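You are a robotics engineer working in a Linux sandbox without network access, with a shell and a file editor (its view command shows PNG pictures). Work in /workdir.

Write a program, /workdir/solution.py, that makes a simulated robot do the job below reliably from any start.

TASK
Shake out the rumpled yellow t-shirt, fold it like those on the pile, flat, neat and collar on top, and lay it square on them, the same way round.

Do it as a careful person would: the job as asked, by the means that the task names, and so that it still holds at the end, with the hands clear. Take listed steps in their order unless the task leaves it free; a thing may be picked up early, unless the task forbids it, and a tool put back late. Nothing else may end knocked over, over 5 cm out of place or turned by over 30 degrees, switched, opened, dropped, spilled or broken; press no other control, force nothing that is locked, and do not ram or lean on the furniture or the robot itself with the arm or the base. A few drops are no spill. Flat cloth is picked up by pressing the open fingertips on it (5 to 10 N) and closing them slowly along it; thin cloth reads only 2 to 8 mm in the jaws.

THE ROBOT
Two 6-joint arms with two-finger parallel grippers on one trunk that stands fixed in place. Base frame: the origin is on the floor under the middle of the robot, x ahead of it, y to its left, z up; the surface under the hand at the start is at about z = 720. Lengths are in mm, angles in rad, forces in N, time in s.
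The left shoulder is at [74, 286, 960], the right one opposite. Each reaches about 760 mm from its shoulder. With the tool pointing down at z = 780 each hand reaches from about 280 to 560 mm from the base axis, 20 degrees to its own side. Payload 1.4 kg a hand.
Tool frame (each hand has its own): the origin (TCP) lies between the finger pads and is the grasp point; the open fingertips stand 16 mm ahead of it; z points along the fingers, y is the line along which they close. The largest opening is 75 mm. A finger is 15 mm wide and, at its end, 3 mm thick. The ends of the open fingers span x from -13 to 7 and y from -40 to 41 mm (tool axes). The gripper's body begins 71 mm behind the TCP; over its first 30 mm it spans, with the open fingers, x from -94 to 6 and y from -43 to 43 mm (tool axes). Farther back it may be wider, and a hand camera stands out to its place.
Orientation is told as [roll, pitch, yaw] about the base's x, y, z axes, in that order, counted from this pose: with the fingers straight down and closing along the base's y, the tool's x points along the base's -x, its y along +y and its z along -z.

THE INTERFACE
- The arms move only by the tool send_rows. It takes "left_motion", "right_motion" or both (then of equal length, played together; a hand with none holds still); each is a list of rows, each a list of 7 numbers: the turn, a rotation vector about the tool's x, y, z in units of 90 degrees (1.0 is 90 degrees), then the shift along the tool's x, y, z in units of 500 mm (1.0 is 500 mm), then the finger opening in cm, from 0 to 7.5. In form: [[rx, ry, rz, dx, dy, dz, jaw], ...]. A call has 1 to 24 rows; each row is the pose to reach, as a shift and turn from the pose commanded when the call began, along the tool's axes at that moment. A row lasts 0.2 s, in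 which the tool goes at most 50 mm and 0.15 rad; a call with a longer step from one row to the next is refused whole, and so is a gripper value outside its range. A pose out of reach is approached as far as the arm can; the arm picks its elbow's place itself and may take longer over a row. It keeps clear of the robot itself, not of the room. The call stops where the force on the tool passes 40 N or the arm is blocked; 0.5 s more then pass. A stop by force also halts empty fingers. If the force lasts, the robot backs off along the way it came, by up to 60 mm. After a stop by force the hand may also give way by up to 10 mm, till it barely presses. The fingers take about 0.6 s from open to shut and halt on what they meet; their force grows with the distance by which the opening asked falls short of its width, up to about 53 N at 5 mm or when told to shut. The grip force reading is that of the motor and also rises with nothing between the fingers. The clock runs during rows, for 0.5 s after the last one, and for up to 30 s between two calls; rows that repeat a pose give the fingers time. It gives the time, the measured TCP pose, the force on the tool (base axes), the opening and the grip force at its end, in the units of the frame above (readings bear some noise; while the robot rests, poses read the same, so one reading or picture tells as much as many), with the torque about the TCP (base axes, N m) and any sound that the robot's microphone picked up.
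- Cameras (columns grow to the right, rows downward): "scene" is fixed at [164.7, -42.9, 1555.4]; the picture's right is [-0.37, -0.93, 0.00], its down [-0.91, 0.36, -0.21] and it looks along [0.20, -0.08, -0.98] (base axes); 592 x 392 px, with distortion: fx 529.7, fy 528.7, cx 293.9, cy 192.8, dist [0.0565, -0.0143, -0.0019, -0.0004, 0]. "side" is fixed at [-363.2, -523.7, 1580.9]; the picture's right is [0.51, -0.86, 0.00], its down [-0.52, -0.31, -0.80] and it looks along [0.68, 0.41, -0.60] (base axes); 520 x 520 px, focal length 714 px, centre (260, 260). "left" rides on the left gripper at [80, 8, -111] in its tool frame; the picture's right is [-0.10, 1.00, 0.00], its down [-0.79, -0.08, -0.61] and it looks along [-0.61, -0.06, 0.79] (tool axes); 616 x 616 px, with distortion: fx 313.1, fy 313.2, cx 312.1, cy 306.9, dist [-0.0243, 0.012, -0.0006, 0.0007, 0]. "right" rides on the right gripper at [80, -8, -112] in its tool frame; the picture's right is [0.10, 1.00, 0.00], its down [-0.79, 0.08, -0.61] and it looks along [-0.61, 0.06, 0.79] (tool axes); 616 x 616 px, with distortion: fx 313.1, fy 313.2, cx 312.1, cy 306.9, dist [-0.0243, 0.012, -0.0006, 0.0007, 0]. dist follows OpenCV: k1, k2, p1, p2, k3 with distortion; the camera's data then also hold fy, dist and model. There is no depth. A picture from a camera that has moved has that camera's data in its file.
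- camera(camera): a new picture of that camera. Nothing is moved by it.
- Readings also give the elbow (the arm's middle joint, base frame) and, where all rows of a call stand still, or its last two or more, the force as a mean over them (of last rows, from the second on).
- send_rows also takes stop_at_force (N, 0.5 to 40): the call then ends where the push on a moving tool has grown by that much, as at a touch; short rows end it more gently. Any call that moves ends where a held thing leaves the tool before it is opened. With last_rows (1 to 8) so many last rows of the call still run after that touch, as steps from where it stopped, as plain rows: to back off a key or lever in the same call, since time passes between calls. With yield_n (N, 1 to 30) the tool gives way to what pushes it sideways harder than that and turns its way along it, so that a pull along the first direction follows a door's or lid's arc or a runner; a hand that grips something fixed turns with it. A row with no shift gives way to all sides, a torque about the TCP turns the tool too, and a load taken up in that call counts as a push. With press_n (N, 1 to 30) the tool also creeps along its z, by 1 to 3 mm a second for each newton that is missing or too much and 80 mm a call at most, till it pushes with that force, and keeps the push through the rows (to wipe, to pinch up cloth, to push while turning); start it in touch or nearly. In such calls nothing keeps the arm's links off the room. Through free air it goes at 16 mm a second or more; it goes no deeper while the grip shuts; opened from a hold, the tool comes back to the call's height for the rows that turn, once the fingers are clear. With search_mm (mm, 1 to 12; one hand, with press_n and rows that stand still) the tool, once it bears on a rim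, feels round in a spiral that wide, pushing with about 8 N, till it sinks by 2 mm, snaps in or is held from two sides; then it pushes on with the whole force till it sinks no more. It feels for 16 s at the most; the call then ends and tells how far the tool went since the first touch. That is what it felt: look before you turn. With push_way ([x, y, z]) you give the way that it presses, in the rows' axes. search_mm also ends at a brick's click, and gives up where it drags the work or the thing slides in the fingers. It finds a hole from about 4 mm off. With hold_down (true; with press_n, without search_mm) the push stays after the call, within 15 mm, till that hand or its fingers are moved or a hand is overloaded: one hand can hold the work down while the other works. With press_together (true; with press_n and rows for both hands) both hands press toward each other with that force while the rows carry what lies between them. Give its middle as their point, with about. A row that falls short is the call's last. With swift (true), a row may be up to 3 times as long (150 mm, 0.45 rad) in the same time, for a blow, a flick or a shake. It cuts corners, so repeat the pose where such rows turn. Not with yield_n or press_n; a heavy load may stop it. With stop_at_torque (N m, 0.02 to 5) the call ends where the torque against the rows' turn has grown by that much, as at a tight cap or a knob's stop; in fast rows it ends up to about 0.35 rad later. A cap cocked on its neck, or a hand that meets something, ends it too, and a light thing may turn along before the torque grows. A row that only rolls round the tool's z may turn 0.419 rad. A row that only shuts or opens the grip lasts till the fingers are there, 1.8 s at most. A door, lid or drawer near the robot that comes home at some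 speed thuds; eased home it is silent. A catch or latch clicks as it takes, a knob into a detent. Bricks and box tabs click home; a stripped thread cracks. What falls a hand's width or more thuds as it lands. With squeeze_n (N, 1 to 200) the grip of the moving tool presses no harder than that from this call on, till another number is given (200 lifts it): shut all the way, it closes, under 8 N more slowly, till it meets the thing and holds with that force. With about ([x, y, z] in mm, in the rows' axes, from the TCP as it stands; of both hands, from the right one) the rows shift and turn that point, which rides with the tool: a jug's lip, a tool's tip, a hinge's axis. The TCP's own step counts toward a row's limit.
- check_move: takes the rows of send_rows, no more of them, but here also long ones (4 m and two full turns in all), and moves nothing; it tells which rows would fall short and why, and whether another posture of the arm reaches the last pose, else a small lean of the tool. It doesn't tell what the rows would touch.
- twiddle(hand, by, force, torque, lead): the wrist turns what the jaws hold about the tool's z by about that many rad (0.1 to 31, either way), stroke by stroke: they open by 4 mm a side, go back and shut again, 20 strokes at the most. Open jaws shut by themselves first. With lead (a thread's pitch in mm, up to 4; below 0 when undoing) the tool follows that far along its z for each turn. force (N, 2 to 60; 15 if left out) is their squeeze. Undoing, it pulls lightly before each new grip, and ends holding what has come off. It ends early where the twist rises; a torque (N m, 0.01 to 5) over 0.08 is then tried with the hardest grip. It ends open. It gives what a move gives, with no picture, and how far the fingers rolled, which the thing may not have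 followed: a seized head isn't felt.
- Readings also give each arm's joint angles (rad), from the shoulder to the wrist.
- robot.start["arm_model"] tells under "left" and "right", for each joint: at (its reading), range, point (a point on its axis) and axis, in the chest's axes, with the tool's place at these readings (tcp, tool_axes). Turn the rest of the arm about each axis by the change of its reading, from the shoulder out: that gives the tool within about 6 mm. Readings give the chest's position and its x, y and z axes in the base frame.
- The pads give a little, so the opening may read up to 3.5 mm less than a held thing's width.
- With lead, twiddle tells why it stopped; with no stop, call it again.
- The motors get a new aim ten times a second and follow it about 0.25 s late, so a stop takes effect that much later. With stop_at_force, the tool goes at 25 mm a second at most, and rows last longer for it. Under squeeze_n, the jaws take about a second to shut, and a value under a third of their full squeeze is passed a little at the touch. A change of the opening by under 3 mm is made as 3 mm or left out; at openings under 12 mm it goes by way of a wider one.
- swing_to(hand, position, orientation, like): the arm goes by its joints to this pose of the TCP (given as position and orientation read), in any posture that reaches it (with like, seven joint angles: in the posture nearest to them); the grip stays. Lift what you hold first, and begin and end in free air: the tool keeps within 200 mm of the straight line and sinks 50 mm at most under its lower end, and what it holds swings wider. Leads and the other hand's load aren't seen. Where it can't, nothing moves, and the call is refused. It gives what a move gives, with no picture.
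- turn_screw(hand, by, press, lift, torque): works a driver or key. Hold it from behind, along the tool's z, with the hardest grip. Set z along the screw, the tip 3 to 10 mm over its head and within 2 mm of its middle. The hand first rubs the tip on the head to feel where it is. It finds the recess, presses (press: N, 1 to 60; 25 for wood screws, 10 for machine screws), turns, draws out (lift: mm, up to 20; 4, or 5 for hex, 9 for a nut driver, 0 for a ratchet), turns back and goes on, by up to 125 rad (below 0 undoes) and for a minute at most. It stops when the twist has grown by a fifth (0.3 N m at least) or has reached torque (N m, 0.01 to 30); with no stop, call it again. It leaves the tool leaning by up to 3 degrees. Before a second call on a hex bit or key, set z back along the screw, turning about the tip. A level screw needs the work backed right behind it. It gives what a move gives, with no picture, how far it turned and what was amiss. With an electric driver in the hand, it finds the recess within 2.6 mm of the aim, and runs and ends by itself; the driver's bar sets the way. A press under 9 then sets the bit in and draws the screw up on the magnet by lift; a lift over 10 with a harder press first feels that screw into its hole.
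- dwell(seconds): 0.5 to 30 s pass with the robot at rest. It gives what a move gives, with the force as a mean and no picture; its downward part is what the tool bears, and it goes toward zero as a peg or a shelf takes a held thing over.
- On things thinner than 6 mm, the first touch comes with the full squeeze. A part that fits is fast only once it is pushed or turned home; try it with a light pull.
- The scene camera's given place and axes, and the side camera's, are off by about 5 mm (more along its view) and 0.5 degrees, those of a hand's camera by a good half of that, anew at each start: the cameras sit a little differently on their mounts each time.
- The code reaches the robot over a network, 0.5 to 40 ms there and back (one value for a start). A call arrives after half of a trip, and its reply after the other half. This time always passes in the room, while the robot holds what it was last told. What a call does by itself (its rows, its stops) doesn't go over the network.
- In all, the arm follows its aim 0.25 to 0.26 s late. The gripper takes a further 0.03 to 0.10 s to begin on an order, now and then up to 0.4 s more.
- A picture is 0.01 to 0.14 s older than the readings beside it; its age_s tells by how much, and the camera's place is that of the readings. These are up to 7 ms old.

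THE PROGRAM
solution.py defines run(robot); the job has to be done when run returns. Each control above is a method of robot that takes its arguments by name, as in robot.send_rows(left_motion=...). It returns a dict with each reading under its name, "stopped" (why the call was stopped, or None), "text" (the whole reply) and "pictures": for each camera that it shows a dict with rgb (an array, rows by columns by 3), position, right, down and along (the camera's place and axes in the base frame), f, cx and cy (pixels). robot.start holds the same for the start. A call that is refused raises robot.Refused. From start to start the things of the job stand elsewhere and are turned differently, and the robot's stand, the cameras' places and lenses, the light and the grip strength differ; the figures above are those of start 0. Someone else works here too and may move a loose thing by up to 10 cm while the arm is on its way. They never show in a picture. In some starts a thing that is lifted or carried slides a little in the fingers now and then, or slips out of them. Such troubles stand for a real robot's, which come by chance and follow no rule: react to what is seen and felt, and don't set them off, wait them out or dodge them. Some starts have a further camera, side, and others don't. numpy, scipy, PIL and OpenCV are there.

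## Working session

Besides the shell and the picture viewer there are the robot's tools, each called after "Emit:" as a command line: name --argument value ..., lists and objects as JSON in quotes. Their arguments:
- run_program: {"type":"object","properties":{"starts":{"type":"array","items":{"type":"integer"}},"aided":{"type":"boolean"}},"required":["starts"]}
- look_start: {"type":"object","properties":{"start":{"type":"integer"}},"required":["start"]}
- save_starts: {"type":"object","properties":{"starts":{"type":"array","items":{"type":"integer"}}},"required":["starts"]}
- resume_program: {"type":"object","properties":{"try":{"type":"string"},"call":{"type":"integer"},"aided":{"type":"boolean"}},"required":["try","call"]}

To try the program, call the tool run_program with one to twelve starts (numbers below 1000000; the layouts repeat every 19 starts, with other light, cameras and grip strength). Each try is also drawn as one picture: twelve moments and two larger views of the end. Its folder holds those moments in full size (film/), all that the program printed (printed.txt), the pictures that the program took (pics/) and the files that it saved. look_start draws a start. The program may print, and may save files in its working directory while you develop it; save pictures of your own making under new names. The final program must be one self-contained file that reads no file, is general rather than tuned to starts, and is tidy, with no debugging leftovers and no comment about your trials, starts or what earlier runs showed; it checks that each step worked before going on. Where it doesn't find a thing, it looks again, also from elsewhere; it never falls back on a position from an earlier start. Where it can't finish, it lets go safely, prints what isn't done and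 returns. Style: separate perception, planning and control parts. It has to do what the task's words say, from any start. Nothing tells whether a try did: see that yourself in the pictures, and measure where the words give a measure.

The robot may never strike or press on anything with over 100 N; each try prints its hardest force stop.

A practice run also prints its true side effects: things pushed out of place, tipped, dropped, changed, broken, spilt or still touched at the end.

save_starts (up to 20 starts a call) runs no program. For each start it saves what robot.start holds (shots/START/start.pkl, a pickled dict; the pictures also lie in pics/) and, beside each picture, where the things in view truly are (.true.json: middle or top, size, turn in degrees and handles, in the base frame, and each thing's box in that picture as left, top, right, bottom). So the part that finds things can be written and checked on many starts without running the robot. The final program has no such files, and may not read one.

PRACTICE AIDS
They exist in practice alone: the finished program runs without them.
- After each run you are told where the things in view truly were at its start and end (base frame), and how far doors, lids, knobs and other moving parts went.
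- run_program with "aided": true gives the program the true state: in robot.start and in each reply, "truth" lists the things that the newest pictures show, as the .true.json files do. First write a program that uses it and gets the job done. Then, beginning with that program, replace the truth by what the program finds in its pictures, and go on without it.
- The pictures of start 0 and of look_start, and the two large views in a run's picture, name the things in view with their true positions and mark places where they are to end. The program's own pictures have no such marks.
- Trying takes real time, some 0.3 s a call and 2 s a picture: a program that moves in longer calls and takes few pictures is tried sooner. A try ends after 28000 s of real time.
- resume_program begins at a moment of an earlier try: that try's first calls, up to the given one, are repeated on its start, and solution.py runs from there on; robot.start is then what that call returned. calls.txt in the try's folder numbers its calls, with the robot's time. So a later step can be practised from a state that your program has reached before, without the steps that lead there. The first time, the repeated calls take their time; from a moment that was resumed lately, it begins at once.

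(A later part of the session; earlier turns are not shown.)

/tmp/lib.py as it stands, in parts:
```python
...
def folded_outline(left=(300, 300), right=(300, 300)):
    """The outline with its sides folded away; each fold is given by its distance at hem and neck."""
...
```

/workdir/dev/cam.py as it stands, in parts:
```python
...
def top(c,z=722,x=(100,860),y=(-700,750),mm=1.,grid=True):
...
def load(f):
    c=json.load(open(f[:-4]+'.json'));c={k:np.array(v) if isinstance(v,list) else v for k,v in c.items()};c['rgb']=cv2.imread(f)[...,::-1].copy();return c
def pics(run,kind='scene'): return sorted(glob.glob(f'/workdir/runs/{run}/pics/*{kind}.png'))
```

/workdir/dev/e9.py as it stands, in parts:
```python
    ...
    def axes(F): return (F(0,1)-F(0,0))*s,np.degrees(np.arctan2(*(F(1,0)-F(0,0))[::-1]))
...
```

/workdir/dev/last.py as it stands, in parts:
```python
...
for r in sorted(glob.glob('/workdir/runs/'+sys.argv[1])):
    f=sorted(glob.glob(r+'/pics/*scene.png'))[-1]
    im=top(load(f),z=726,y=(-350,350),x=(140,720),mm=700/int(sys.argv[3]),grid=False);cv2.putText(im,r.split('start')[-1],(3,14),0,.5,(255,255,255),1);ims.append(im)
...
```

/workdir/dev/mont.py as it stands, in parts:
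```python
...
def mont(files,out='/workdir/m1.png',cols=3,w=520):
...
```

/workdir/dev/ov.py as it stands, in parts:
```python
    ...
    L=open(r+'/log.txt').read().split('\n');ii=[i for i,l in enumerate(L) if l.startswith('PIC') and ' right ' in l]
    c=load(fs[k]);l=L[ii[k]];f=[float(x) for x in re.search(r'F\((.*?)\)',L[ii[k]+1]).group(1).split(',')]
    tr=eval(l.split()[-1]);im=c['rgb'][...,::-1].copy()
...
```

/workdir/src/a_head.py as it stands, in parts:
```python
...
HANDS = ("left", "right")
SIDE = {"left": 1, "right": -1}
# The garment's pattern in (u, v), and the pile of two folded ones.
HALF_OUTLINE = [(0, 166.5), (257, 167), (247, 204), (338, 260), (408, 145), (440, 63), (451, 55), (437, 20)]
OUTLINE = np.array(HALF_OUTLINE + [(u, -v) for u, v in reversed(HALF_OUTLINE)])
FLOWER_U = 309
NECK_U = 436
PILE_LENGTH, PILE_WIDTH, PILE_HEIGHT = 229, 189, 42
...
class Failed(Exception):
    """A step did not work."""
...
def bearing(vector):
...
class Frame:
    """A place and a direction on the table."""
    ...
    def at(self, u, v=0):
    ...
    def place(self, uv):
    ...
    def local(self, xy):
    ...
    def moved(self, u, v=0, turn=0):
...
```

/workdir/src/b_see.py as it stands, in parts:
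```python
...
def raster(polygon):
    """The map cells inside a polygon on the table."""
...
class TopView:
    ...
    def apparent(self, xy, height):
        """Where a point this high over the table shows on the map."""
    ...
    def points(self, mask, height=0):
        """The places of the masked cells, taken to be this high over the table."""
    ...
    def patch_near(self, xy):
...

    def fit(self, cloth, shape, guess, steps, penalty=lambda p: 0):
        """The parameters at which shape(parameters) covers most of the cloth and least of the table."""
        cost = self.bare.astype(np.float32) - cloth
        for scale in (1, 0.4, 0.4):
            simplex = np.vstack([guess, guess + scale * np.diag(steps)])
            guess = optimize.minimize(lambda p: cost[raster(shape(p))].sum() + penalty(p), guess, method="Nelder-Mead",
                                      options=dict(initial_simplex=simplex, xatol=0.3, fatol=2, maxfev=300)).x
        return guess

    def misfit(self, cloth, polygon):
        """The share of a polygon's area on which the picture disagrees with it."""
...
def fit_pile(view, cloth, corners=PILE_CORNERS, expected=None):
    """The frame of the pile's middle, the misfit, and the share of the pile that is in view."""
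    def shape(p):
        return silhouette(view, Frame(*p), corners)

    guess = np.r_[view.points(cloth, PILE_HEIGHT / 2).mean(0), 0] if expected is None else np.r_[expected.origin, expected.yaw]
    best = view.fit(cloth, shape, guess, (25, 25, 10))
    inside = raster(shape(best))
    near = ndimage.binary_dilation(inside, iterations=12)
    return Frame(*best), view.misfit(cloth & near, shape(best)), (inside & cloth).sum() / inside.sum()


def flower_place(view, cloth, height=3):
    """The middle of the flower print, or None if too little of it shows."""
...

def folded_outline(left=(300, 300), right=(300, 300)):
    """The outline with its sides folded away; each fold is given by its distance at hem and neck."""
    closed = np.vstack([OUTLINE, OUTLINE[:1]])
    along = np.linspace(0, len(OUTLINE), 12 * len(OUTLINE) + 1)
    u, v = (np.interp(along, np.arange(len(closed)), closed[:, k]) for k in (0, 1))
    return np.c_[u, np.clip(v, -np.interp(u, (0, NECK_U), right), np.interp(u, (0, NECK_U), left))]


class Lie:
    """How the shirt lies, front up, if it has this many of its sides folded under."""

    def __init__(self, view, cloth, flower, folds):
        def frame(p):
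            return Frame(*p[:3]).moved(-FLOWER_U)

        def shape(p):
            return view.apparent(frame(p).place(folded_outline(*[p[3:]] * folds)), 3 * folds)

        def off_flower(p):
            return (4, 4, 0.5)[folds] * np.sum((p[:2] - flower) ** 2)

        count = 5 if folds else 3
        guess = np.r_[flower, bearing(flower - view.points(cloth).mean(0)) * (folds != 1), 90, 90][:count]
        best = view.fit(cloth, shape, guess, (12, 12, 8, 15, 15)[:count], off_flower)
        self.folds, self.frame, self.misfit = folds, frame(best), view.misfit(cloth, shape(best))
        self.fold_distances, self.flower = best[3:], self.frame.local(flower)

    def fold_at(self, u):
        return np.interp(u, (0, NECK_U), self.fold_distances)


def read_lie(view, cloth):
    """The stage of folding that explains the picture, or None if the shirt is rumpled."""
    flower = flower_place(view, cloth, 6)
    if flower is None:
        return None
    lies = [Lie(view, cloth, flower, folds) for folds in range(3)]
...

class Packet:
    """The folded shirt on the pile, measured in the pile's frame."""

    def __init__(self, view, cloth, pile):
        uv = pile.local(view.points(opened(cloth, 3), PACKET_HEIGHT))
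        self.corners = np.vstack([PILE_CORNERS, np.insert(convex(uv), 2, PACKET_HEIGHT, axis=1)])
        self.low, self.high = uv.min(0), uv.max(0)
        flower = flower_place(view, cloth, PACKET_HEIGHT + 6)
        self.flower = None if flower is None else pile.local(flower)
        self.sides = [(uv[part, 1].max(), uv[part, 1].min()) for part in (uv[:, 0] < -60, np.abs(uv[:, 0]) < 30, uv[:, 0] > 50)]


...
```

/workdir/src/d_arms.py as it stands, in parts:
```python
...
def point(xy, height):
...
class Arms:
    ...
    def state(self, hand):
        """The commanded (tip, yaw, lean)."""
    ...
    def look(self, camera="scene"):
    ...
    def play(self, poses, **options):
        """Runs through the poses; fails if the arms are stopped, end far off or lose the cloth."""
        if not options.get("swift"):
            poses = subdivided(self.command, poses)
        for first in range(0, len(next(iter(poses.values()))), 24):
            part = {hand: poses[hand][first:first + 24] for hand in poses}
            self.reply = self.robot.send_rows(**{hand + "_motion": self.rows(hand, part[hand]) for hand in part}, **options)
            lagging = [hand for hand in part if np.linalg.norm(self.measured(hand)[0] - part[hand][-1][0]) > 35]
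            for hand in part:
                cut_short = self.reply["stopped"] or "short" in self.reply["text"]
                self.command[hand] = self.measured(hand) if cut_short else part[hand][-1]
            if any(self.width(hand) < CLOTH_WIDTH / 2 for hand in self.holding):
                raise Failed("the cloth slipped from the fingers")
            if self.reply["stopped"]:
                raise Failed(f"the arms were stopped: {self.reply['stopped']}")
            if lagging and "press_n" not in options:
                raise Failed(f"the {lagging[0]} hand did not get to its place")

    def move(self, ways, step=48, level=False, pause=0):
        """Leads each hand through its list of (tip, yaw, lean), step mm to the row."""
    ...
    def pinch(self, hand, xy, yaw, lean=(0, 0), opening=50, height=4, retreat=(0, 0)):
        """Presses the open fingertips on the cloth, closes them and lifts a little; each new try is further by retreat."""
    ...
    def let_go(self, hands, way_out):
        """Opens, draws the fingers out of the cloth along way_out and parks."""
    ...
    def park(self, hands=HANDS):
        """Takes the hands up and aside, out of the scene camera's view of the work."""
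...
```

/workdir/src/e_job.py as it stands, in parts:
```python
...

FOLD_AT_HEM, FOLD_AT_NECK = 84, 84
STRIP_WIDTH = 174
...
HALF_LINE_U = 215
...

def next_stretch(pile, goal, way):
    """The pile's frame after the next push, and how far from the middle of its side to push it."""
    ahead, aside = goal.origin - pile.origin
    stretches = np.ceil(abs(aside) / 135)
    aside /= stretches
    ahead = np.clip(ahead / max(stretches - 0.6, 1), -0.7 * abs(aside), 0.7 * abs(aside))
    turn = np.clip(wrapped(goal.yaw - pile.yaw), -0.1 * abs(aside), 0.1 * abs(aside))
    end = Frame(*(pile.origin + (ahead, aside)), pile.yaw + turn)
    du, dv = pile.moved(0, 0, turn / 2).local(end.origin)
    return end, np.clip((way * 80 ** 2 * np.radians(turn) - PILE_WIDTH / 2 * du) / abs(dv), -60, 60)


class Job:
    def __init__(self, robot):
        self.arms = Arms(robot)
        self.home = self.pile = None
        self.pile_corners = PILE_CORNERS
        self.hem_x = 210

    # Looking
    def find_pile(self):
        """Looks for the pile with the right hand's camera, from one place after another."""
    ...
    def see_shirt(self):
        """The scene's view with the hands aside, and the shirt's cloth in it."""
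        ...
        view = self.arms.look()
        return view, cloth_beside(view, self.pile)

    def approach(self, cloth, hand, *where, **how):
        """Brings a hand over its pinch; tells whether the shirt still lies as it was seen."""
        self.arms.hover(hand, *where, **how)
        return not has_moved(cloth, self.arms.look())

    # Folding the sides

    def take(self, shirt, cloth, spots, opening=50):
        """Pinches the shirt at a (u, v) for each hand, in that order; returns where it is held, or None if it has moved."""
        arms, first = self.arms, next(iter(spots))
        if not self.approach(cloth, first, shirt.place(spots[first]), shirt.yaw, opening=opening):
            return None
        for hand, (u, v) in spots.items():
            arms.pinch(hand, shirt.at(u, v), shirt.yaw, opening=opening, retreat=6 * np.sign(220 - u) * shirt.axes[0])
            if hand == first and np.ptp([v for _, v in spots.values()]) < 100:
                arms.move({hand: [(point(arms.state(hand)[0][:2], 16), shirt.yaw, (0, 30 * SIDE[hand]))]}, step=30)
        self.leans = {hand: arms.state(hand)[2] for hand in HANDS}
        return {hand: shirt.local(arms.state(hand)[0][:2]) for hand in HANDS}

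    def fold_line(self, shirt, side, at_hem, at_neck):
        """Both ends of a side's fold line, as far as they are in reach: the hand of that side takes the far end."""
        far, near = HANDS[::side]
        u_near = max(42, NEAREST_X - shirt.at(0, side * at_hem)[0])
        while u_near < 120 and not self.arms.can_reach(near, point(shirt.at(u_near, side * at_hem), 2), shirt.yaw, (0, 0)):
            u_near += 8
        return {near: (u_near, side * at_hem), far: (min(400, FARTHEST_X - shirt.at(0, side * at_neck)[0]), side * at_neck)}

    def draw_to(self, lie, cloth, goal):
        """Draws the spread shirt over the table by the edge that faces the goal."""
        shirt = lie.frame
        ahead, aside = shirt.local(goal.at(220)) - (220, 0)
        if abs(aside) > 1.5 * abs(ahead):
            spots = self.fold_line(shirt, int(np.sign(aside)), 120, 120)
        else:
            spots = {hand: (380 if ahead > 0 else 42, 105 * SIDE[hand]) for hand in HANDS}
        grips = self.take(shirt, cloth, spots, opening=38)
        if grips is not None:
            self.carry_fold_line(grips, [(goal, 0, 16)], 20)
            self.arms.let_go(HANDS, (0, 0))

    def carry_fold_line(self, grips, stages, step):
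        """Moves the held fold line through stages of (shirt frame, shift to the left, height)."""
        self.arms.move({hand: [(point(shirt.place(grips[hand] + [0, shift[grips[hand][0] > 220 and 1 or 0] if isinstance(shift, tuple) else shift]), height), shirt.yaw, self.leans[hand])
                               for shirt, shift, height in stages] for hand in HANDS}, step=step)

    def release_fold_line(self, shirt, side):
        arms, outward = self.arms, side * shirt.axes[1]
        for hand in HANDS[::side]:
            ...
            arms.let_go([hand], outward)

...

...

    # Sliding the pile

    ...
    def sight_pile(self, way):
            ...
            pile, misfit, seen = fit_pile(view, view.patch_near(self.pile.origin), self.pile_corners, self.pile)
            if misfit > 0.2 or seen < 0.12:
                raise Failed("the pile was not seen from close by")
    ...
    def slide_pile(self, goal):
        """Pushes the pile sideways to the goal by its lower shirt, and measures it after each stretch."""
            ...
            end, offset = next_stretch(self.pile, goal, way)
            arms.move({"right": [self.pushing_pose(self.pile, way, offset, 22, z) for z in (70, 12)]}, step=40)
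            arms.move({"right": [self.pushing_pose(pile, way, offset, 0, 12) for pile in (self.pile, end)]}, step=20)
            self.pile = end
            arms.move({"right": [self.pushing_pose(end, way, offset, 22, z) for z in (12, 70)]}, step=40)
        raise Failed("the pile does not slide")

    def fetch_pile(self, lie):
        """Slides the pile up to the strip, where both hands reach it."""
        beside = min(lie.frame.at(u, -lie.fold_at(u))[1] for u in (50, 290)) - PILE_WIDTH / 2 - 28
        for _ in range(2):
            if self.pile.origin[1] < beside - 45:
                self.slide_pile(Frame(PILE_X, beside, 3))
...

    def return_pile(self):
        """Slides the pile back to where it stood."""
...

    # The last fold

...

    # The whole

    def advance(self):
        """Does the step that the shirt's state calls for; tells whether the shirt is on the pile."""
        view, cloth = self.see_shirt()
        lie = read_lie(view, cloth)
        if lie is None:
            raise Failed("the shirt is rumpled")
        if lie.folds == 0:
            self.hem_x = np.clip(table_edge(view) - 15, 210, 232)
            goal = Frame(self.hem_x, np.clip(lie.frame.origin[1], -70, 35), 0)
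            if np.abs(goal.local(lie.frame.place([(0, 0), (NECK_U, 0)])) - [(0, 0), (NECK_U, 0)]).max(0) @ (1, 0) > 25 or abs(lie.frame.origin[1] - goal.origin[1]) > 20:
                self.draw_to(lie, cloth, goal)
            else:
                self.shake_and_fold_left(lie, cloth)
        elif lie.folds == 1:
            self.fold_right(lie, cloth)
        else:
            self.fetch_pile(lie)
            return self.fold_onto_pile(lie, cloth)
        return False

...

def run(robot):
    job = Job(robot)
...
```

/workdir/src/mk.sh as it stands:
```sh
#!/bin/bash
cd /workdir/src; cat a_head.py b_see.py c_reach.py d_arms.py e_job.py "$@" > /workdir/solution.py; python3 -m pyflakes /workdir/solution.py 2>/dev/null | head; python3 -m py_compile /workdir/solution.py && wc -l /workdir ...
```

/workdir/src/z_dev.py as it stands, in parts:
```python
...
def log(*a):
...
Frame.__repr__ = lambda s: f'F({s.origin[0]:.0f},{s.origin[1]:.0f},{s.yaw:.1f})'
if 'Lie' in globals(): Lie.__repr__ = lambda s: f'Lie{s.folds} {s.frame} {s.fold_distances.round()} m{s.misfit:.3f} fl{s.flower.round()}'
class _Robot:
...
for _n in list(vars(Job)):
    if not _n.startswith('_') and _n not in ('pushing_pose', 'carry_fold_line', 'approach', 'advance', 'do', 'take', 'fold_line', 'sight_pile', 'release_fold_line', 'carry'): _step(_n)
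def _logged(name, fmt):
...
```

```bash
cd /workdir/src; python3 - <<'E'
import re
h=open('a_head.py').read()
h=h.replace('''HALF_OUTLINE = [(0, 166.5), (257, 167), (247, 204), (338, 260), (408, 145), (440, 63), (451, 55), (437, 20)]
OUTLINE = np.array(HALF_OUTLINE + [(u, -v) for u, v in reversed(HALF_OUTLINE)])
''','''HALF_BODY = [(0, 166.5), (257, 167), (408, 145), (440, 63), (451, 55), (437, 20)]
BODY = np.array(HALF_BODY + [(u, -v) for u, v in reversed(HALF_BODY)])
SLEEVE_ROOM = np.array([(190, 140), (190, 300), (480, 300), (480, 120), (410, 120)], float)
''')
open('a_head.py','w').write(h)
s=open('b_see.py').read()
a=s.index('def folded_outline'); b=s.index('class Packet')
s=s[:a]+'''class Lie:
    """How the shirt's body lies, front up: spread out, or with its hem half turned under."""

    def __init__(self, view, cloth, flower, halved):
        def frame(p):
            return Frame(*p[:3]).moved(-FLOWER_U)

        def shape(p):
            return view.apparent(frame(p).place(np.maximum(BODY, (p[3] * halved, -np.inf))), 6 * halved)

        guess = np.r_[flower, 0 if halved else bearing(flower - view.points(cloth).mean(0)), 205]
        best = view.fit(cloth, shape, guess, (12, 12, 8, 15), lambda p: 2 * np.sum((p[:2] - flower) ** 2))
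        self.halved, self.frame, self.near_edge = halved, frame(best), best[3] * halved
        sleeves = np.any([raster(self.frame.place(SLEEVE_ROOM * (1, side))) for side in (1, -1)], 0)
        self.misfit, self.flower = view.misfit(cloth & ~sleeves, shape(best)), self.frame.local(flower)


def read_lie(view, cloth):
    """The stage of folding that explains the picture, or None if the shirt is rumpled."""
    flower = flower_place(view, cloth, 8)
    if flower is None:
        return None
    lies = [Lie(view, cloth, flower, halved) for halved in (False, True)]
    lies = [lie for lie in lies if lie.misfit < 0.08 and (not lie.halved or 170 < lie.near_edge < 240)]
    return min(lies, key=lambda lie: lie.misfit, default=None)


'''+s[b:]
s=s.replace('''        """The parameters at which shape(parameters) covers most of the cloth and least of the table."""
        cost = self.bare.astype(np.float32) - cloth
''','''        """The parameters at which shape(parameters) has most cloth inside its edge and most table outside."""
        signs = self.bare.astype(np.float32) - cloth

        def cost(parameters):
            polygon = shape(parameters)
            wider = polygon + rim * (polygon - polygon.mean(0))
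            return 2 * signs[raster(polygon)].sum() - signs[raster(wider)].sum() + penalty(parameters)

''').replace("lambda p: cost[raster(shape(p))].sum() + penalty(p), guess","cost, guess").replace("penalty=lambda p: 0):","penalty=lambda p: 0, rim=0.0):")
s=s.replace("best = view.fit(cloth, shape, guess, (25, 25, 10))","best = view.fit(cloth, shape, guess, (25, 25, 10), rim=0.3)")
s=s.replace('''    inside = raster(shape(best))
    near = ndimage.binary_dilation(inside, iterations=12)
    return Frame(*best), view.misfit(cloth & near, shape(best)), (inside & cloth).sum() / inside.sum()''','''    inside = raster(shape(best))
    near = ndimage.binary_dilation(inside, iterations=12)
    return Frame(*best), view.misfit(cloth & near, shape(best)), (inside & cloth).sum() / inside.sum()''')
open('b_see.py','w').write(s)
z=open('z_dev.py').read()
z=z.replace("f'Lie{s.folds} {s.frame} {s.fold_distances.round()} m","f'Lie{int(s.halved)} {s.frame} e{s.near_edge:.0f} m")
open('z_dev.py','w').write(z)
d=open('d_arms.py').read()
d=d.replace('''cut_short = self.reply["stopped"] or "short" in self.reply["text"]''','''cut_short = self.reply["stopped"] or "short" in self.reply["text"] or hand in lagging''')
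open('d_arms.py','w').write(d)
j=open('e_job.py').read()
a=j.index('FOLD_AT_HEM,'); b=j.index('def next_stretch')
j=j[:a]+'''HALF_LINE_U, HALF_LINE_V = 212, 140
HALVED_AT = Frame(305, 60, 0)
CREASE_V = 82
NEAR_INSET, FAR_U = 58, 385
OVERSHOOT = 15
PILE_GAP = 166
LID = (150, 120)
PUSH_LEAN, PUSH_HEIGHT = 4, 14


'''+j[b:]
j=j.replace("        self.hem_x = 210\n","")
a=j.index('    # Folding the sides'); b=j.index('    # Sliding the pile')
j=j[:a]+'''    # Folding

    def shake_and_halve(self, lie, cloth):
        """Lifts the shirt by its half line, shakes it out and lays it down with the hem half under."""
        arms, line = self.arms, lie.frame.moved(HALF_LINE_U)
        where = {hand: (line.at(0, SIDE[hand] * HALF_LINE_V), line.yaw - 90 * SIDE[hand]) for hand in HANDS}
        if not self.approach(cloth, "left", *where["left"], opening=45):
            return
        for hand in HANDS:
            arms.pinch(hand, *where[hand], opening=45, retreat=-5 * SIDE[hand] * line.axes[1])
        spread = np.linalg.norm(arms.state("left")[0] - arms.state("right")[0]) / 2 + 3

        def carry(stages, step):
            arms.move({hand: [(point(frame.at(0, SIDE[hand] * spread), height), frame.yaw - 90 * SIDE[hand], (0, 0))
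                              for frame, height in stages] for hand in HANDS}, step=step)

        out = Frame(640, HALVED_AT.origin[1], 0)
        shake = [(out.moved(-110), 310), (out.moved(-130), 275)] * 3
        carry([(line, 120), (Frame(max(line.origin[0], 460), line.origin[1], 0), 275)] + shake + [(out, 270)], 45)
        carry([(out.moved(-30), 215), (out.moved(-170), 90), (out.moved(-250), 35), (HALVED_AT, 18)], 35)
        arms.let_go(HANDS, (-1, 0))

    def take_crease(self, shirt, near_edge, side, base):
        """Pinches both ends of a side's fold line, the near one with the left hand; returns the (u, v) that are held."""
        arms = self.arms
        arms.pinch("left", shirt.at(near_edge + NEAR_INSET, side * CREASE_V), shirt.yaw, opening=52, height=base + 8,
                   retreat=7 * shirt.axes[0])
        arms.move({"left": [(point(arms.state("left")[0][:2], base + 22), shirt.yaw, (-12, 40))]}, step=30)
        arms.pinch("right", shirt.at(FAR_U, side * CREASE_V), shirt.yaw, (8, 0), opening=52, height=base + 8)
        return {hand: shirt.local(arms.state(hand)[0][:2]) for hand in HANDS}

    def carry_crease(self, grips, stages, step):
        """Moves the held fold line through stages of (shirt frame, height)."""
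        leans = {"left": (-12, 40), "right": (8, -10)}
        self.arms.move({hand: [(point(shirt.place(grips[hand]), height), shirt.yaw, leans[hand]) for shirt, height in stages]
                        for hand in HANDS}, step=step)

    def release_crease(self, shirt, side):
        arms, outward = self.arms, side * shirt.axes[1]
        for hand in ("right", "left"):
            tip, yaw, lean = arms.state(hand)
            if hand == "left" or side < 0:
                arms.move({hand: [(tip + np.r_[3 * outward, -3], yaw, (lean[0], 20 * side))]})
            arms.let_go([hand], outward)

    def on_pile(self, lie):
        """The shirt's frame when it lies square on the pile."""
        return self.pile.moved(-(lie.near_edge + 446) / 2)

    def fold_right(self, lie):
        """Draws the shirt onto the pile by its right fold line; the pile's edge turns that side under."""
        shirt, goal = lie.frame, self.on_pile(lie).moved(0, -OVERSHOOT)
        grips = self.take_crease(shirt, lie.near_edge, -1, 0)
        self.carry_crease(grips, [(shirt.moved(0, 10), 70), (shirt.moved(0, 15), 135), (goal.moved(0, 150), 135),
                                  (goal.moved(0, 70), 105), (goal.moved(0, 20), 76), (goal, 68)], 28)
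        self.release_crease(goal, -1)

    def fold_left(self, lie):
        """Lifts the left fold line until that side hangs over the pile, and lays it back with that side under."""
        view, goal = self.arms.look(), self.on_pile(lie)
        flower = flower_place(view, view.patch_near(self.pile.origin), PILE_HEIGHT + 20)
        shirt = Frame(*flower, goal.yaw).moved(-lie.flower[0], -lie.flower[1])
        log('  on pile', goal.local(shirt.origin).round())
        grips = self.take_crease(shirt, lie.near_edge, 1, PILE_HEIGHT)
        height, inward = LID
        self.carry_crease(grips, [(shirt.moved(0, -25), 120), (shirt.moved(0, -75), 42 + height - 20), (shirt.moved(0, -inward), 42 + height)], 35)
        self.arms.look("right")
        self.carry_crease(grips, [(goal.moved(0, -inward / 2), 42 + 85), (goal.moved(0, -18), 85), (goal, 70)], 28)
        self.release_crease(goal, 1)

'''+j[b:]
j=j.replace("for z in (70, 12)]","for z in (70, PUSH_HEIGHT)]").replace("offset, 0, 12)","offset, 0, PUSH_HEIGHT)").replace("for z in (12, 70)]","for z in (PUSH_HEIGHT, 70)]")
a=j.index('    def fetch_pile'); b=j.index('    def return_pile')
j=j[:a]+'''    def fetch_pile(self, lie):
        """Slides the pile up to the shirt, where both hands reach it."""
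        self.slide_pile(Frame(*lie.frame.at(325, -PILE_GAP - PILE_WIDTH / 2), 0))

'''+j[b:]
a=j.index('    # The last fold'); b=j.index('def run(')
j=j[:a]+'''    # The whole

    def do(self):
        self.arms.park()
        self.find_pile()
        view, cloth = self.see_shirt()
        self.shake_and_halve(read_lie(view, cloth), cloth)
        lie = read_lie(*self.see_shirt())
        if lie is None or not lie.halved:
            raise Failed("not halved")
        self.fetch_pile(lie)
        lie = read_lie(*self.see_shirt()) or lie
        self.fold_right(lie)
        self.fold_left(lie)
        view = self.arms.look()
        self.pile_corners = Packet(view, view.patch_near(self.pile.origin), self.pile).corners
        self.return_pile()
        self.arms.park()


'''+j[b:]
j=j.replace("if misfit > 0.2 or seen < 0.12:","if misfit > 0.35 or seen < 0.12:")
open('e_job.py','w').write(j)
z=open('z_dev.py').read()
z=z.replace("'release_fold_line', 'carry')","'release_crease', 'carry', 'on_pile', 'carry_crease', 'take_crease')")
open('z_dev.py','w').write(z)
E
cat > v1.py <<'E'

def setup(robot):
    import os
    s = int(os.getcwd().split('_start')[-1])
    globals().update(VARS.get(s, {})); log('V', s, VARS.get(s))
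VARS = {156: dict(), 160: dict(PILE_GAP=135), 162: dict(LID=(175, 150)), 163: dict(PILE_GAP=135, LID=(175, 150)), 164: dict(OVERSHOOT=25, PILE_GAP=145), 169: dict(NEAR_INSET=48)}
E
./mk.sh z_dev.py v1.py; cat fake.py | head -60
```

```text
783 /workdir/solution.py
import sys,os,pickle,numpy as np,cv2
os.makedirs('/tmp/fk',exist_ok=True);os.chdir('/tmp/fk')
G={};exec(open('/workdir/solution.py').read(),G);globals().update({k:G[k] for k in('Frame','Rotation','FINGERS_DOWN','folded_outline','HANDS')})
class R:
    class Refused(Exception):pass
    def __init__(s,hem=(190,-64,-2),pile=(371,-488,0)):
        s.start=pickle.load(open('/workdir/shots/0/start.pkl','rb'));s.st=dict(s.start);s.shirt=Frame(*hem);s.folds=0;s.pile=Frame(*pile);s.held={};s.rel=0;s.on=False
    def pose(s,h):return np.array(s.st[h+'_position'],float),Rotation.from_euler('xyz',s.st[h+'_orientation']).as_matrix()@FINGERS_DOWN
    def check_move(s,**k):return dict(text='every row is in reach')
    def dwell(s,**k):return dict(s.st)
    def send_rows(s,**k):
        n=0
        for h in HANDS:
            rows=k.get(h+'_motion')
            if not rows:continue
            assert 1<=len(rows)<=24 and (n in(0,len(rows)));n=len(rows);p,Q=s.pose(h);pp,QQ=p,Q;m=3 if k.get('swift') else 1
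            for r in rows:
                assert 0<=r[6]<=7.5
                a=p+Q@np.array(r[3:6])*500;A=Q@Rotation.from_rotvec(np.array(r[:3])*np.pi/2).as_matrix()
                assert np.linalg.norm(a-pp)<=50*m and Rotation.from_matrix(A@QQ.T).magnitude()<=.15*m,(a,pp)
                t=a+16*A[:,2];mg=G['pose_margin'](h,t,A)
                if mg<-6:print('margin',h,t.round(),round(float(mg)))
                if h=='right' and t[2]<745 and r[6]>7:
                    u,v=s.pile.local(t[:2])
                    if abs(u)<115 and abs(v)<94:s.pile=Frame(*(s.pile.origin+(a-pp)[:2]),0)
                pp,QQ=a,A
            s.st[h+'_position']=list(a);s.st[h+'_orientation']=list(Rotation.from_matrix(A@FINGERS_DOWN).as_euler('xyz'))
            if r[6]==0:s.held.setdefault(h,t)
            elif h in s.held:
                t0=s.held.pop(h);s.rel+=1
                if s.rel%2==0:
                    if s.folds==0 and (abs(s.shirt.origin[0]-210)>25 or s.shirt.origin[1]>55):s.shirt=Frame(212,35,0)
                    else:
                        s.folds+=1;s.shirt=Frame(200,80,0);s.on=s.folds>2
            s.st[h+'_grip_width']=r[6]*10 or 3.5;s.st[h+'_wrist_force']=[0,0,8 if 'press_n' in k else 0]
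        s.st['time']+=.2*n+.5;s.st.update(stopped=None,text='time: 1');return dict(s.st)
    def camera(s,camera):
        c=dict(s.start['pictures'][camera]);c['dist']=np.zeros(5)
        if camera in HANDS:
            p,Q=s.pose(camera);c.update(position=p+Q@[80,-8,-112],right=Q@[.1,1,0],down=Q@[-.79,.08,-.61],along=Q@[-.61,.06,.79])
        H,W=c['rgb'].shape[:2];im=np.zeros((H,W,3),np.uint8);im[:]=(50,110,75)
        def poly(P,z,col):
            P=np.vstack([np.linspace(a,b,8) for a,b in zip(P,np.roll(P,-1,0))]);q=G['project'](c,np.c_[P,np.full(len(P),720+z)]);q=q[q[:,0]!=-10]
            if len(q)>2:cv2.fillPoly(im,[q.round().astype(np.int32)],col)
        def fl(p,z):poly(p+38*np.c_[np.cos(np.arange(12)*.52),np.sin(np.arange(12)*.52)],z,(170,110,200))
        Yc=(200,160,40)
        if not s.on:poly(s.shirt.place(folded_outline(*[(90,90)]*s.folds)),3,Yc);fl(s.shirt.at(309),3)
        for z in range(8,60 if s.on else 40,7):poly(s.pile.place([(-114,94),(92,94),(112,55),(112,-55),(92,-94),(-114,-94)]),z,Yc)
        fl(s.pile.at(-10),z);c['rgb']=im
        return dict(s.st,pictures={camera:c})
if __name__=='__main__':
    r=R(*eval(sys.argv[1])) if len(sys.argv)>1 else R();G['run'](r);print(r.pile,r.st['time'])
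```

```bash
cd /workdir/src; python3 - <<'E'
f=open('fake.py').read()
f=f.replace("'folded_outline'","'BODY'").replace("os.makedirs('/tmp/fk',exist_ok=True);os.chdir('/tmp/fk')","os.makedirs('/tmp/fk_start1',exist_ok=True);os.chdir('/tmp/fk_start1')")
a=f.index("                    if s.folds==0 and"); b=f.index("            s.st[h+'_grip_width']")
f=f[:a]+"                    s.folds+=1;s.shirt=Frame(88,60,0);s.on=s.folds>1\n"+f[b:]
f=f.replace("folded_outline(*[(90,90)]*s.folds)","np.maximum(BODY,(205*s.folds,-999))")
open('fake.py','w').write(f)
E
python3 fake.py "((190,-64,-2),(371,-488,0))"; grep -E "^>|=|FAIL" /tmp/fk_start1/log.txt | cut -c1-150;  python3 fake.py "((323,-92,2),(471,-488,0))"
```

```text
F(361,-502,0.0) 128.20000000000002
> 1 find_pile real 0
= fit_pile F(375,-488,0.4) m0.014 s1.00
= fit_pile F(478,-151,2.6) m0.059 s0.44
> 3 see_shirt real 0
= read_lie Lie0 F(190,-63,-1.9) e0 m0.000 fl[307 1]
> 4 shake_and_halve Lie0 F(190,-63,-1.9) e0 m0.000 fl[307 1] real 1
= has_moved False
[8] t=9 press |l [407 69 724] y-92 l[-0 -0] d[0 -0 0] F[0 0 8] w45.0 0
[10] t=10 rose |l [407 69 748] y-92 l[-0 -0] d[0 -0 -2] F[0 0 0] w3.5 0
[13] t=16 press |r [398 -211 724] y88 l[-0 0] d[0 -0 0] F[0 0 8] w45.0 0
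[15] t=18 rose |r [398 -211 748] y88 l[-0 0] d[0 -0 -2] F[0 0 0] w3.5 0
[16] t=23 mv |l [640 203 988] y-90 l[-32 6] d[0 -0 -2] F[0 0 0] w3.5 0 |r [640 -83 988] y90 l[-36 -18] d[0 -0 -2] F[0 0 0] w3.5 0
[17] t=26 mv |l [305 203 736] y-90 l[-0 -0] d[0 -0 -2] F[0 0 0] w3.5 0 |r [305 -83 736] y90 l[-0 -0] d[0 -0 -2] F[0 0 0] w3.5 0
> 19 see_shirt real 1
= read_lie Lie1 F(87,60,0.1) e207 m0.000 fl[310 1]
> 20 fetch_pile Lie1 F(87,60,0.1) e207 m0.000 fl[310 1] real 1
> 20 slide_pile F(412,-200,0.0) real 1
= fit_pile F(373,-494,1.8) m0.004 s0.47
[24] t=36 push |r [370 -490 732] y-93 l[-0 -4] d[-0 0 -2] F[0 0 0] w75.0 0
= fit_pile F(386,-394,2.4) m0.002 s0.43
[29] t=41 push |r [382 -392 732] y-93 l[-0 -4] d[-0 0 -2] F[0 0 0] w75.0 0
= fit_pile F(401,-296,2.4) m0.004 s0.43
[34] t=46 push |r [397 -294 732] y-93 l[-0 -4] d[-0 0 -2] F[0 0 0] w75.0 0
= fit_pile F(409,-200,1.3) m0.001 s0.44
> 37 see_shirt real 2
= read_lie Lie1 F(87,59,0.2) e206 m0.000 fl[310 1]
> 39 fold_right Lie1 F(87,59,0.2) e206 m0.000 fl[310 1] real 2
[42] t=55 press |l [351 -22 726] y0 l[-0 -0] d[0 -0 -2] F[0 0 8] w52.0 0
[44] t=57 rose |l [351 -22 750] y0 l[-0 -0] d[0 -0 -2] F[0 0 0] w3.5 0
[48] t=64 press |r [472 -22 726] y0 l[-3 -0] d[-0 0 -2] F[0 0 8] w52.0 0
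[50] t=65 rose |r [472 -22 750] y0 l[-3 -0] d[-0 0 -2] F[0 0 0] w3.5 0
[51] t=70 mv |l [349 -298 786] y1 l[-12 40] d[0 -0 -2] F[0 0 0] w3.5 0 |r [470 -296 786] y1 l[8 -10] d[-0 0 -2] F[0 0 0] w3.5 0
> 57 fold_left Lie1 F(87,59,0.2) e206 m0.000 fl[310 1] real 2
[61] t=85 press |l [348 -111 768] y1 l[-3 -0] d[0 -0 -2] F[0 0 8] w52.0 0
[63] t=86 rose |l [348 -111 792] y1 l[-3 -0] d[0 -0 -2] F[0 0 0] w3.5 0
[67] t=92 press |r [469 -108 768] y1 l[7 -0] d[-0 0 -2] F[0 0 8] w52.0 0
[69] t=94 rose |r [469 -108 792] y1 l[7 -0] d[-0 0 -2] F[0 0 0] w3.5 0
[70] t=96 mv |l [351 -231 910] y1 l[-12 40] d[0 -0 -2] F[0 0 0] w3.5 0 |r [472 -228 910] y1 l[2 -10] d[-0 0 -2] F[0 0 0] w3.5 0
[72] t=98 mv |l [345 -120 788] y1 l[-12 40] d[0 -0 -2] F[0 0 0] w3.5 0 |r [466 -117 788] y1 l[8 -10] d[-0 0 -2] F[0 0 0] w3.5 0
= packet [-126 -89] [107 106] fl [-14 10] sides [[106.0, -84.0], [104.0, -88.0], [103.0, -89.0]]
> 78 return_pile real 2
> 78 slide_pile F(373,-494,1.8) real 2
= fit_pile F(419,-203,0.1) m0.022 s0.42
[82] t=113 push |r [416 -205 732] y95 l[-0 4] d[-0 0 -2] F[0 0 0] w75.0 0
= fit_pile F(402,-307,5.5) m0.041 s0.39
[87] t=118 push |r [410 -305 732] y95 l[-0 4] d[-0 0 -2] F[0 0 0] w75.0 0
= fit_pile F(388,-412,5.2) m0.049 s0.36
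[92] t=123 push |r [398 -399 732] y95 l[-0 4] d[-0 0 -2] F[0 0 0] w75.0 0
= fit_pile F(370,-507,-1.6) m0.048 s0.35
F(465,-497,0.0) 128.60000000000002
```

Emit:
run_program --starts '[156,160,162,163,164,169]' --aided true

```text
start 156: the program ran to its end; ended at 153 s after 88 calls; force stops 0; side effects: none; picture: runs/020_start156/film.png
truly, at the start (base frame, mm): yellow t-shirt middle [456.0, -31.0, 722.0], its own corners (two of the hem, then the upper outer ends) [[216.0, 123.0, 722.0], [234.0, -209.0, 722.0], [584.0, -277.0, 723.0], [557.0, 227.0, 723.0]], the middle of its top edge [659.0, -20.0, 722.0], 100% lying open; folded yellow t-shirt middle [421.0, -438.0, 751.0], turned -89.0 degrees; folded yellow t-shirt middle [419.0, -435.0, 730.0], turned -91.0 degrees; checked tea towel middle [414.0, 410.0, 733.0], its own corners [[253.0, 304.0, 721.0], [537.0, 263.0, 721.0], [567.0, 516.0, 721.0], [290.0, 529.0, 721.0]], 48% lying open
truly, at the end (base frame, mm): yellow t-shirt middle [449.0, -443.0, 776.0], its own corners (two of the hem, then the upper outer ends) [[453.0, -341.0, 763.0], [529.0, -461.0, 766.0], [477.0, -397.0, 763.0], [499.0, -419.0, 780.0]], the middle of its top edge [552.0, -412.0, 773.0], 28% lying open; checked tea towel middle [414.0, 410.0, 733.0], its own corners [[253.0, 304.0, 721.0], [537.0, 263.0, 721.0], [567.0, 516.0, 721.0], [290.0, 529.0, 721.0]], 48% lying open; folded yellow t-shirt middle [461.0, -429.0, 751.0], turned -75.0 degrees; folded yellow t-shirt middle [463.0, -410.0, 730.0], turned -74.0 degrees

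start 160: the program ran to its end; ended at 162 s after 99 calls; force stops 0; side effects: none; picture: runs/020_start160/film.png
truly, at the start (base frame, mm): yellow t-shirt middle [466.0, -85.0, 722.0], its own corners (two of the hem, then the upper outer ends) [[238.0, 86.0, 722.0], [231.0, -246.0, 722.0], [575.0, -340.0, 723.0], [587.0, 164.0, 723.0]], the middle of its top edge [669.0, -90.0, 722.0], 100% lying open; folded yellow t-shirt middle [421.0, -488.0, 751.0], turned -89.0 degrees; folded yellow t-shirt middle [419.0, -485.0, 730.0], turned -91.0 degrees; checked tea towel middle [414.0, 360.0, 733.0], its own corners [[253.0, 254.0, 721.0], [537.0, 213.0, 721.0], [567.0, 466.0, 721.0], [290.0, 479.0, 721.0]], 48% lying open
truly, at the end (base frame, mm): yellow t-shirt middle [430.0, -518.0, 764.0], its own corners (two of the hem, then the upper outer ends) [[522.0, -449.0, 763.0], [501.0, -584.0, 727.0], [493.0, -561.0, 768.0], [464.0, -493.0, 765.0]], the middle of its top edge [541.0, -485.0, 763.0], 32% lying open; folded yellow t-shirt middle [431.0, -487.0, 751.0], turned -84.0 degrees; checked tea towel middle [414.0, 360.0, 733.0], its own corners [[253.0, 254.0, 721.0], [528.0, 210.0, 721.0], [568.0, 466.0, 721.0], [290.0, 479.0, 721.0]], 48% lying open; folded yellow t-shirt middle [435.0, -482.0, 730.0], turned -86.0 degrees

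start 162: the program ran to its end; ended at 124 s after 78 calls; force stops 0; side effects: tee pile was pushed out of place; picture: runs/020_start162/film.png
truly, at the start (base frame, mm): yellow t-shirt middle [401.0, 25.0, 722.0], its own corners (two of the hem, then the upper outer ends) [[159.0, 177.0, 722.0], [181.0, -156.0, 722.0], [532.0, -219.0, 723.0], [499.0, 284.0, 723.0]], the middle of its top edge [604.0, 38.0, 722.0], 100% lying open; folded yellow t-shirt middle [371.0, -388.0, 751.0], turned -89.0 degrees; folded yellow t-shirt middle [369.0, -385.0, 730.0], turned -91.0 degrees; checked tea towel middle [364.0, 460.0, 733.0], its own corners [[203.0, 354.0, 721.0], [487.0, 313.0, 721.0], [517.0, 566.0, 721.0], [240.0, 579.0, 721.0]], 48% lying open
truly, at the end (base frame, mm): yellow t-shirt middle [397.0, -216.0, 763.0], its own corners (two of the hem, then the upper outer ends) [[497.0, -158.0, 722.0], [461.0, -268.0, 766.0], [484.0, -204.0, 763.0], [445.0, -45.0, 721.0]], the middle of its top edge [498.0, -257.0, 763.0], 35% lying open; checked tea towel middle [364.0, 460.0, 733.0], its own corners [[203.0, 354.0, 721.0], [487.0, 313.0, 721.0], [517.0, 566.0, 721.0], [240.0, 579.0, 721.0]], 48% lying open; folded yellow t-shirt middle [403.0, -248.0, 751.0], turned -95.0 degrees; folded yellow t-shirt middle [396.0, -261.0, 730.0], turned -100.0 degrees
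Not done: the left hand could not pinch the cloth

start 163: the program ran to its end; ended at 159 s after 101 calls; force stops 0; side effects: none; picture: runs/020_start163/film.png
truly, at the start (base frame, mm): yellow t-shirt middle [554.0, -95.0, 722.0], its own corners (two of the hem, then the upper outer ends) [[325.0, 74.0, 722.0], [321.0, -259.0, 722.0], [666.0, -349.0, 723.0], [672.0, 156.0, 723.0]], the middle of its top edge [757.0, -98.0, 722.0], 100% lying open; folded yellow t-shirt middle [471.0, -488.0, 751.0], turned -89.0 degrees; folded yellow t-shirt middle [469.0, -485.0, 730.0], turned -91.0 degrees
truly, at the end (base frame, mm): yellow t-shirt middle [445.0, -490.0, 772.0], its own corners (two of the hem, then the upper outer ends) [[523.0, -416.0, 763.0], [524.0, -534.0, 766.0], [464.0, -474.0, 763.0], [504.0, -465.0, 763.0]], the middle of its top edge [559.0, -464.0, 763.0], 31% lying open; folded yellow t-shirt middle [480.0, -483.0, 751.0], turned -85.0 degrees; checked tea towel middle [464.0, 360.0, 733.0], its own corners [[303.0, 254.0, 721.0], [587.0, 213.0, 721.0], [617.0, 466.0, 721.0], [340.0, 479.0, 721.0]], 48% lying open; folded yellow t-shirt middle [483.0, -475.0, 730.0], turned -87.0 degrees

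start 164: the program ran to its end; ended at 151 s after 89 calls; force stops 0; side effects: none; picture: runs/020_start164/film.png
truly, at the start (base frame, mm): yellow t-shirt middle [384.0, -42.0, 722.0], its own corners (two of the hem, then the upper outer ends) [[154.0, 126.0, 722.0], [152.0, -207.0, 722.0], [497.0, -295.0, 723.0], [500.0, 209.0, 723.0]], the middle of its top edge [587.0, -43.0, 722.0], 100% lying open; folded yellow t-shirt middle [371.0, -438.0, 751.0], turned -89.0 degrees; folded yellow t-shirt middle [369.0, -435.0, 730.0], turned -91.0 degrees; checked tea towel middle [364.0, 410.0, 733.0], its own corners [[203.0, 304.0, 721.0], [487.0, 263.0, 721.0], [517.0, 516.0, 721.0], [240.0, 529.0, 721.0]], 48% lying open
truly, at the end (base frame, mm): yellow t-shirt middle [424.0, -434.0, 776.0], its own corners (two of the hem, then the upper outer ends) [[483.0, -344.0, 770.0], [518.0, -478.0, 763.0], [472.0, -401.0, 763.0], [449.0, -415.0, 778.0]], the middle of its top edge [530.0, -419.0, 771.0], 28% lying open; checked tea towel middle [364.0, 410.0, 733.0], its own corners [[203.0, 304.0, 721.0], [487.0, 263.0, 721.0], [517.0, 516.0, 721.0], [240.0, 529.0, 721.0]], 48% lying open; folded yellow t-shirt middle [418.0, -431.0, 751.0], turned -76.0 degrees; folded yellow t-shirt middle [416.0, -414.0, 730.0], turned -78.0 degrees

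start 169: the program ran to its end; ended at 136 s after 79 calls; force stops 0; side effects: none; picture: runs/020_start169/film.png
truly, at the start (base frame, mm): yellow t-shirt middle [460.0, 110.0, 722.0], its own corners (two of the hem, then the upper outer ends) [[221.0, 266.0, 722.0], [236.0, -67.0, 722.0], [586.0, -137.0, 723.0], [563.0, 367.0, 723.0]], the middle of its top edge [663.0, 119.0, 722.0], 100% lying open; folded yellow t-shirt middle [371.0, -288.0, 751.0], turned -89.0 degrees; folded yellow t-shirt middle [369.0, -285.0, 730.0], turned -91.0 degrees; checked tea towel middle [364.0, 560.0, 733.0], its own corners [[203.0, 454.0, 721.0], [487.0, 413.0, 721.0], [517.0, 666.0, 721.0], [240.0, 679.0, 721.0]], 48% lying open
truly, at the end (base frame, mm): yellow t-shirt middle [369.0, -277.0, 774.0], its own corners (two of the hem, then the upper outer ends) [[363.0, -208.0, 765.0], [439.0, -320.0, 769.0], [420.0, -247.0, 763.0], [438.0, -251.0, 763.0]], the middle of its top edge [486.0, -273.0, 759.0], 29% lying open; folded yellow t-shirt middle [370.0, -289.0, 751.0], turned -86.0 degrees; checked tea towel middle [364.0, 560.0, 733.0], its own corners [[203.0, 454.0, 721.0], [487.0, 413.0, 721.0], [517.0, 666.0, 721.0], [240.0, 679.0, 721.0]], 48% lying open; folded yellow t-shirt middle [368.0, -284.0, 730.0], turned -88.0 degrees
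```

```bash
cd /workdir/dev; cat > st.py <<'E'
import glob,re,sys
from cam import *
from mont import mont
# st.py run cols w what... ; H halved lie, R after right fold, P packet, N every see_shirt, E end
ims=[];w=int(sys.argv[3])
for r in sorted(glob.glob('/workdir/runs/'+sys.argv[1]),key=lambda r:(r.split('_start')[0],int(r.split('start')[-1]))):
    L=open(r+'/log.txt').read().split('\n');ii=[i for i,l in enumerate(L) if l.startswith('PIC') and ' scene ' in l]
    fs=sorted(glob.glob(r+'/pics/*scene.png'));fs=fs[len(fs)-len(ii):];name=r.split('start')[-1]
    for what in sys.argv[4:]:
        got=[]
        for i,f in zip(ii,fs):
            nx=' '.join(L[i+1:i+2]);im=None
            pl=[l for l in L[:i] if 'fit_pile' in l]
            c=[float(x) for x in re.search(r'F\((.*?)\)',pl[-1])[1].split(',')] if pl else None
            if what in 'HG' and ('Lie1' in nx or 'lie None' in nx) or what=='N' and 'see_shirt' in L[i] or what=='X' and 'lie None' in nx:
                Y=(-330,350) if what!='H' else (-230,350)
                im=top(load(f),z=728,y=Y,x=(150,730) if what in 'NX' else (230,600),mm=(Y[1]-Y[0])/w,grid=False)
            if what=='P' and 'packet' in nx or what=='R' and 'on pile' in nx:
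                Y=(c[1]-150,c[1]+150) if what=='P' else (c[1]-150,c[1]+320);k=w/(Y[1]-Y[0])
                im=top(load(f),z=780,y=Y,x=(int(c[0])-150,int(c[0])+150),mm=1/k,grid=False);a=np.radians(c[2])
                P=np.array([(-114,-94),(114,-94),(114,94),(-114,94)])@np.array([[np.cos(a),np.sin(a)],[-np.sin(a),np.cos(a)]])
                cv2.polylines(im,[(np.c_[Y[1]-c[1]-P[:,1],150-P[:,0]]*k).astype(np.int32)],True,(255,255,255))
            if im is not None: cv2.putText(im,name+' '+what,(3,im.shape[0]-6),0,.5,(255,255,255),1);got.append(im)
        if what=='H':got=got[:1]
        if what=='G':got=got[1:2]
        ims+=got or ([np.zeros((20,w,3),np.uint8)] if len(sys.argv)>5 else [])
mont(ims,cols=int(sys.argv[2]),w=w)
E
python3 st.py '020_*' 4 380 H G R P
```

```text
(no output)
```

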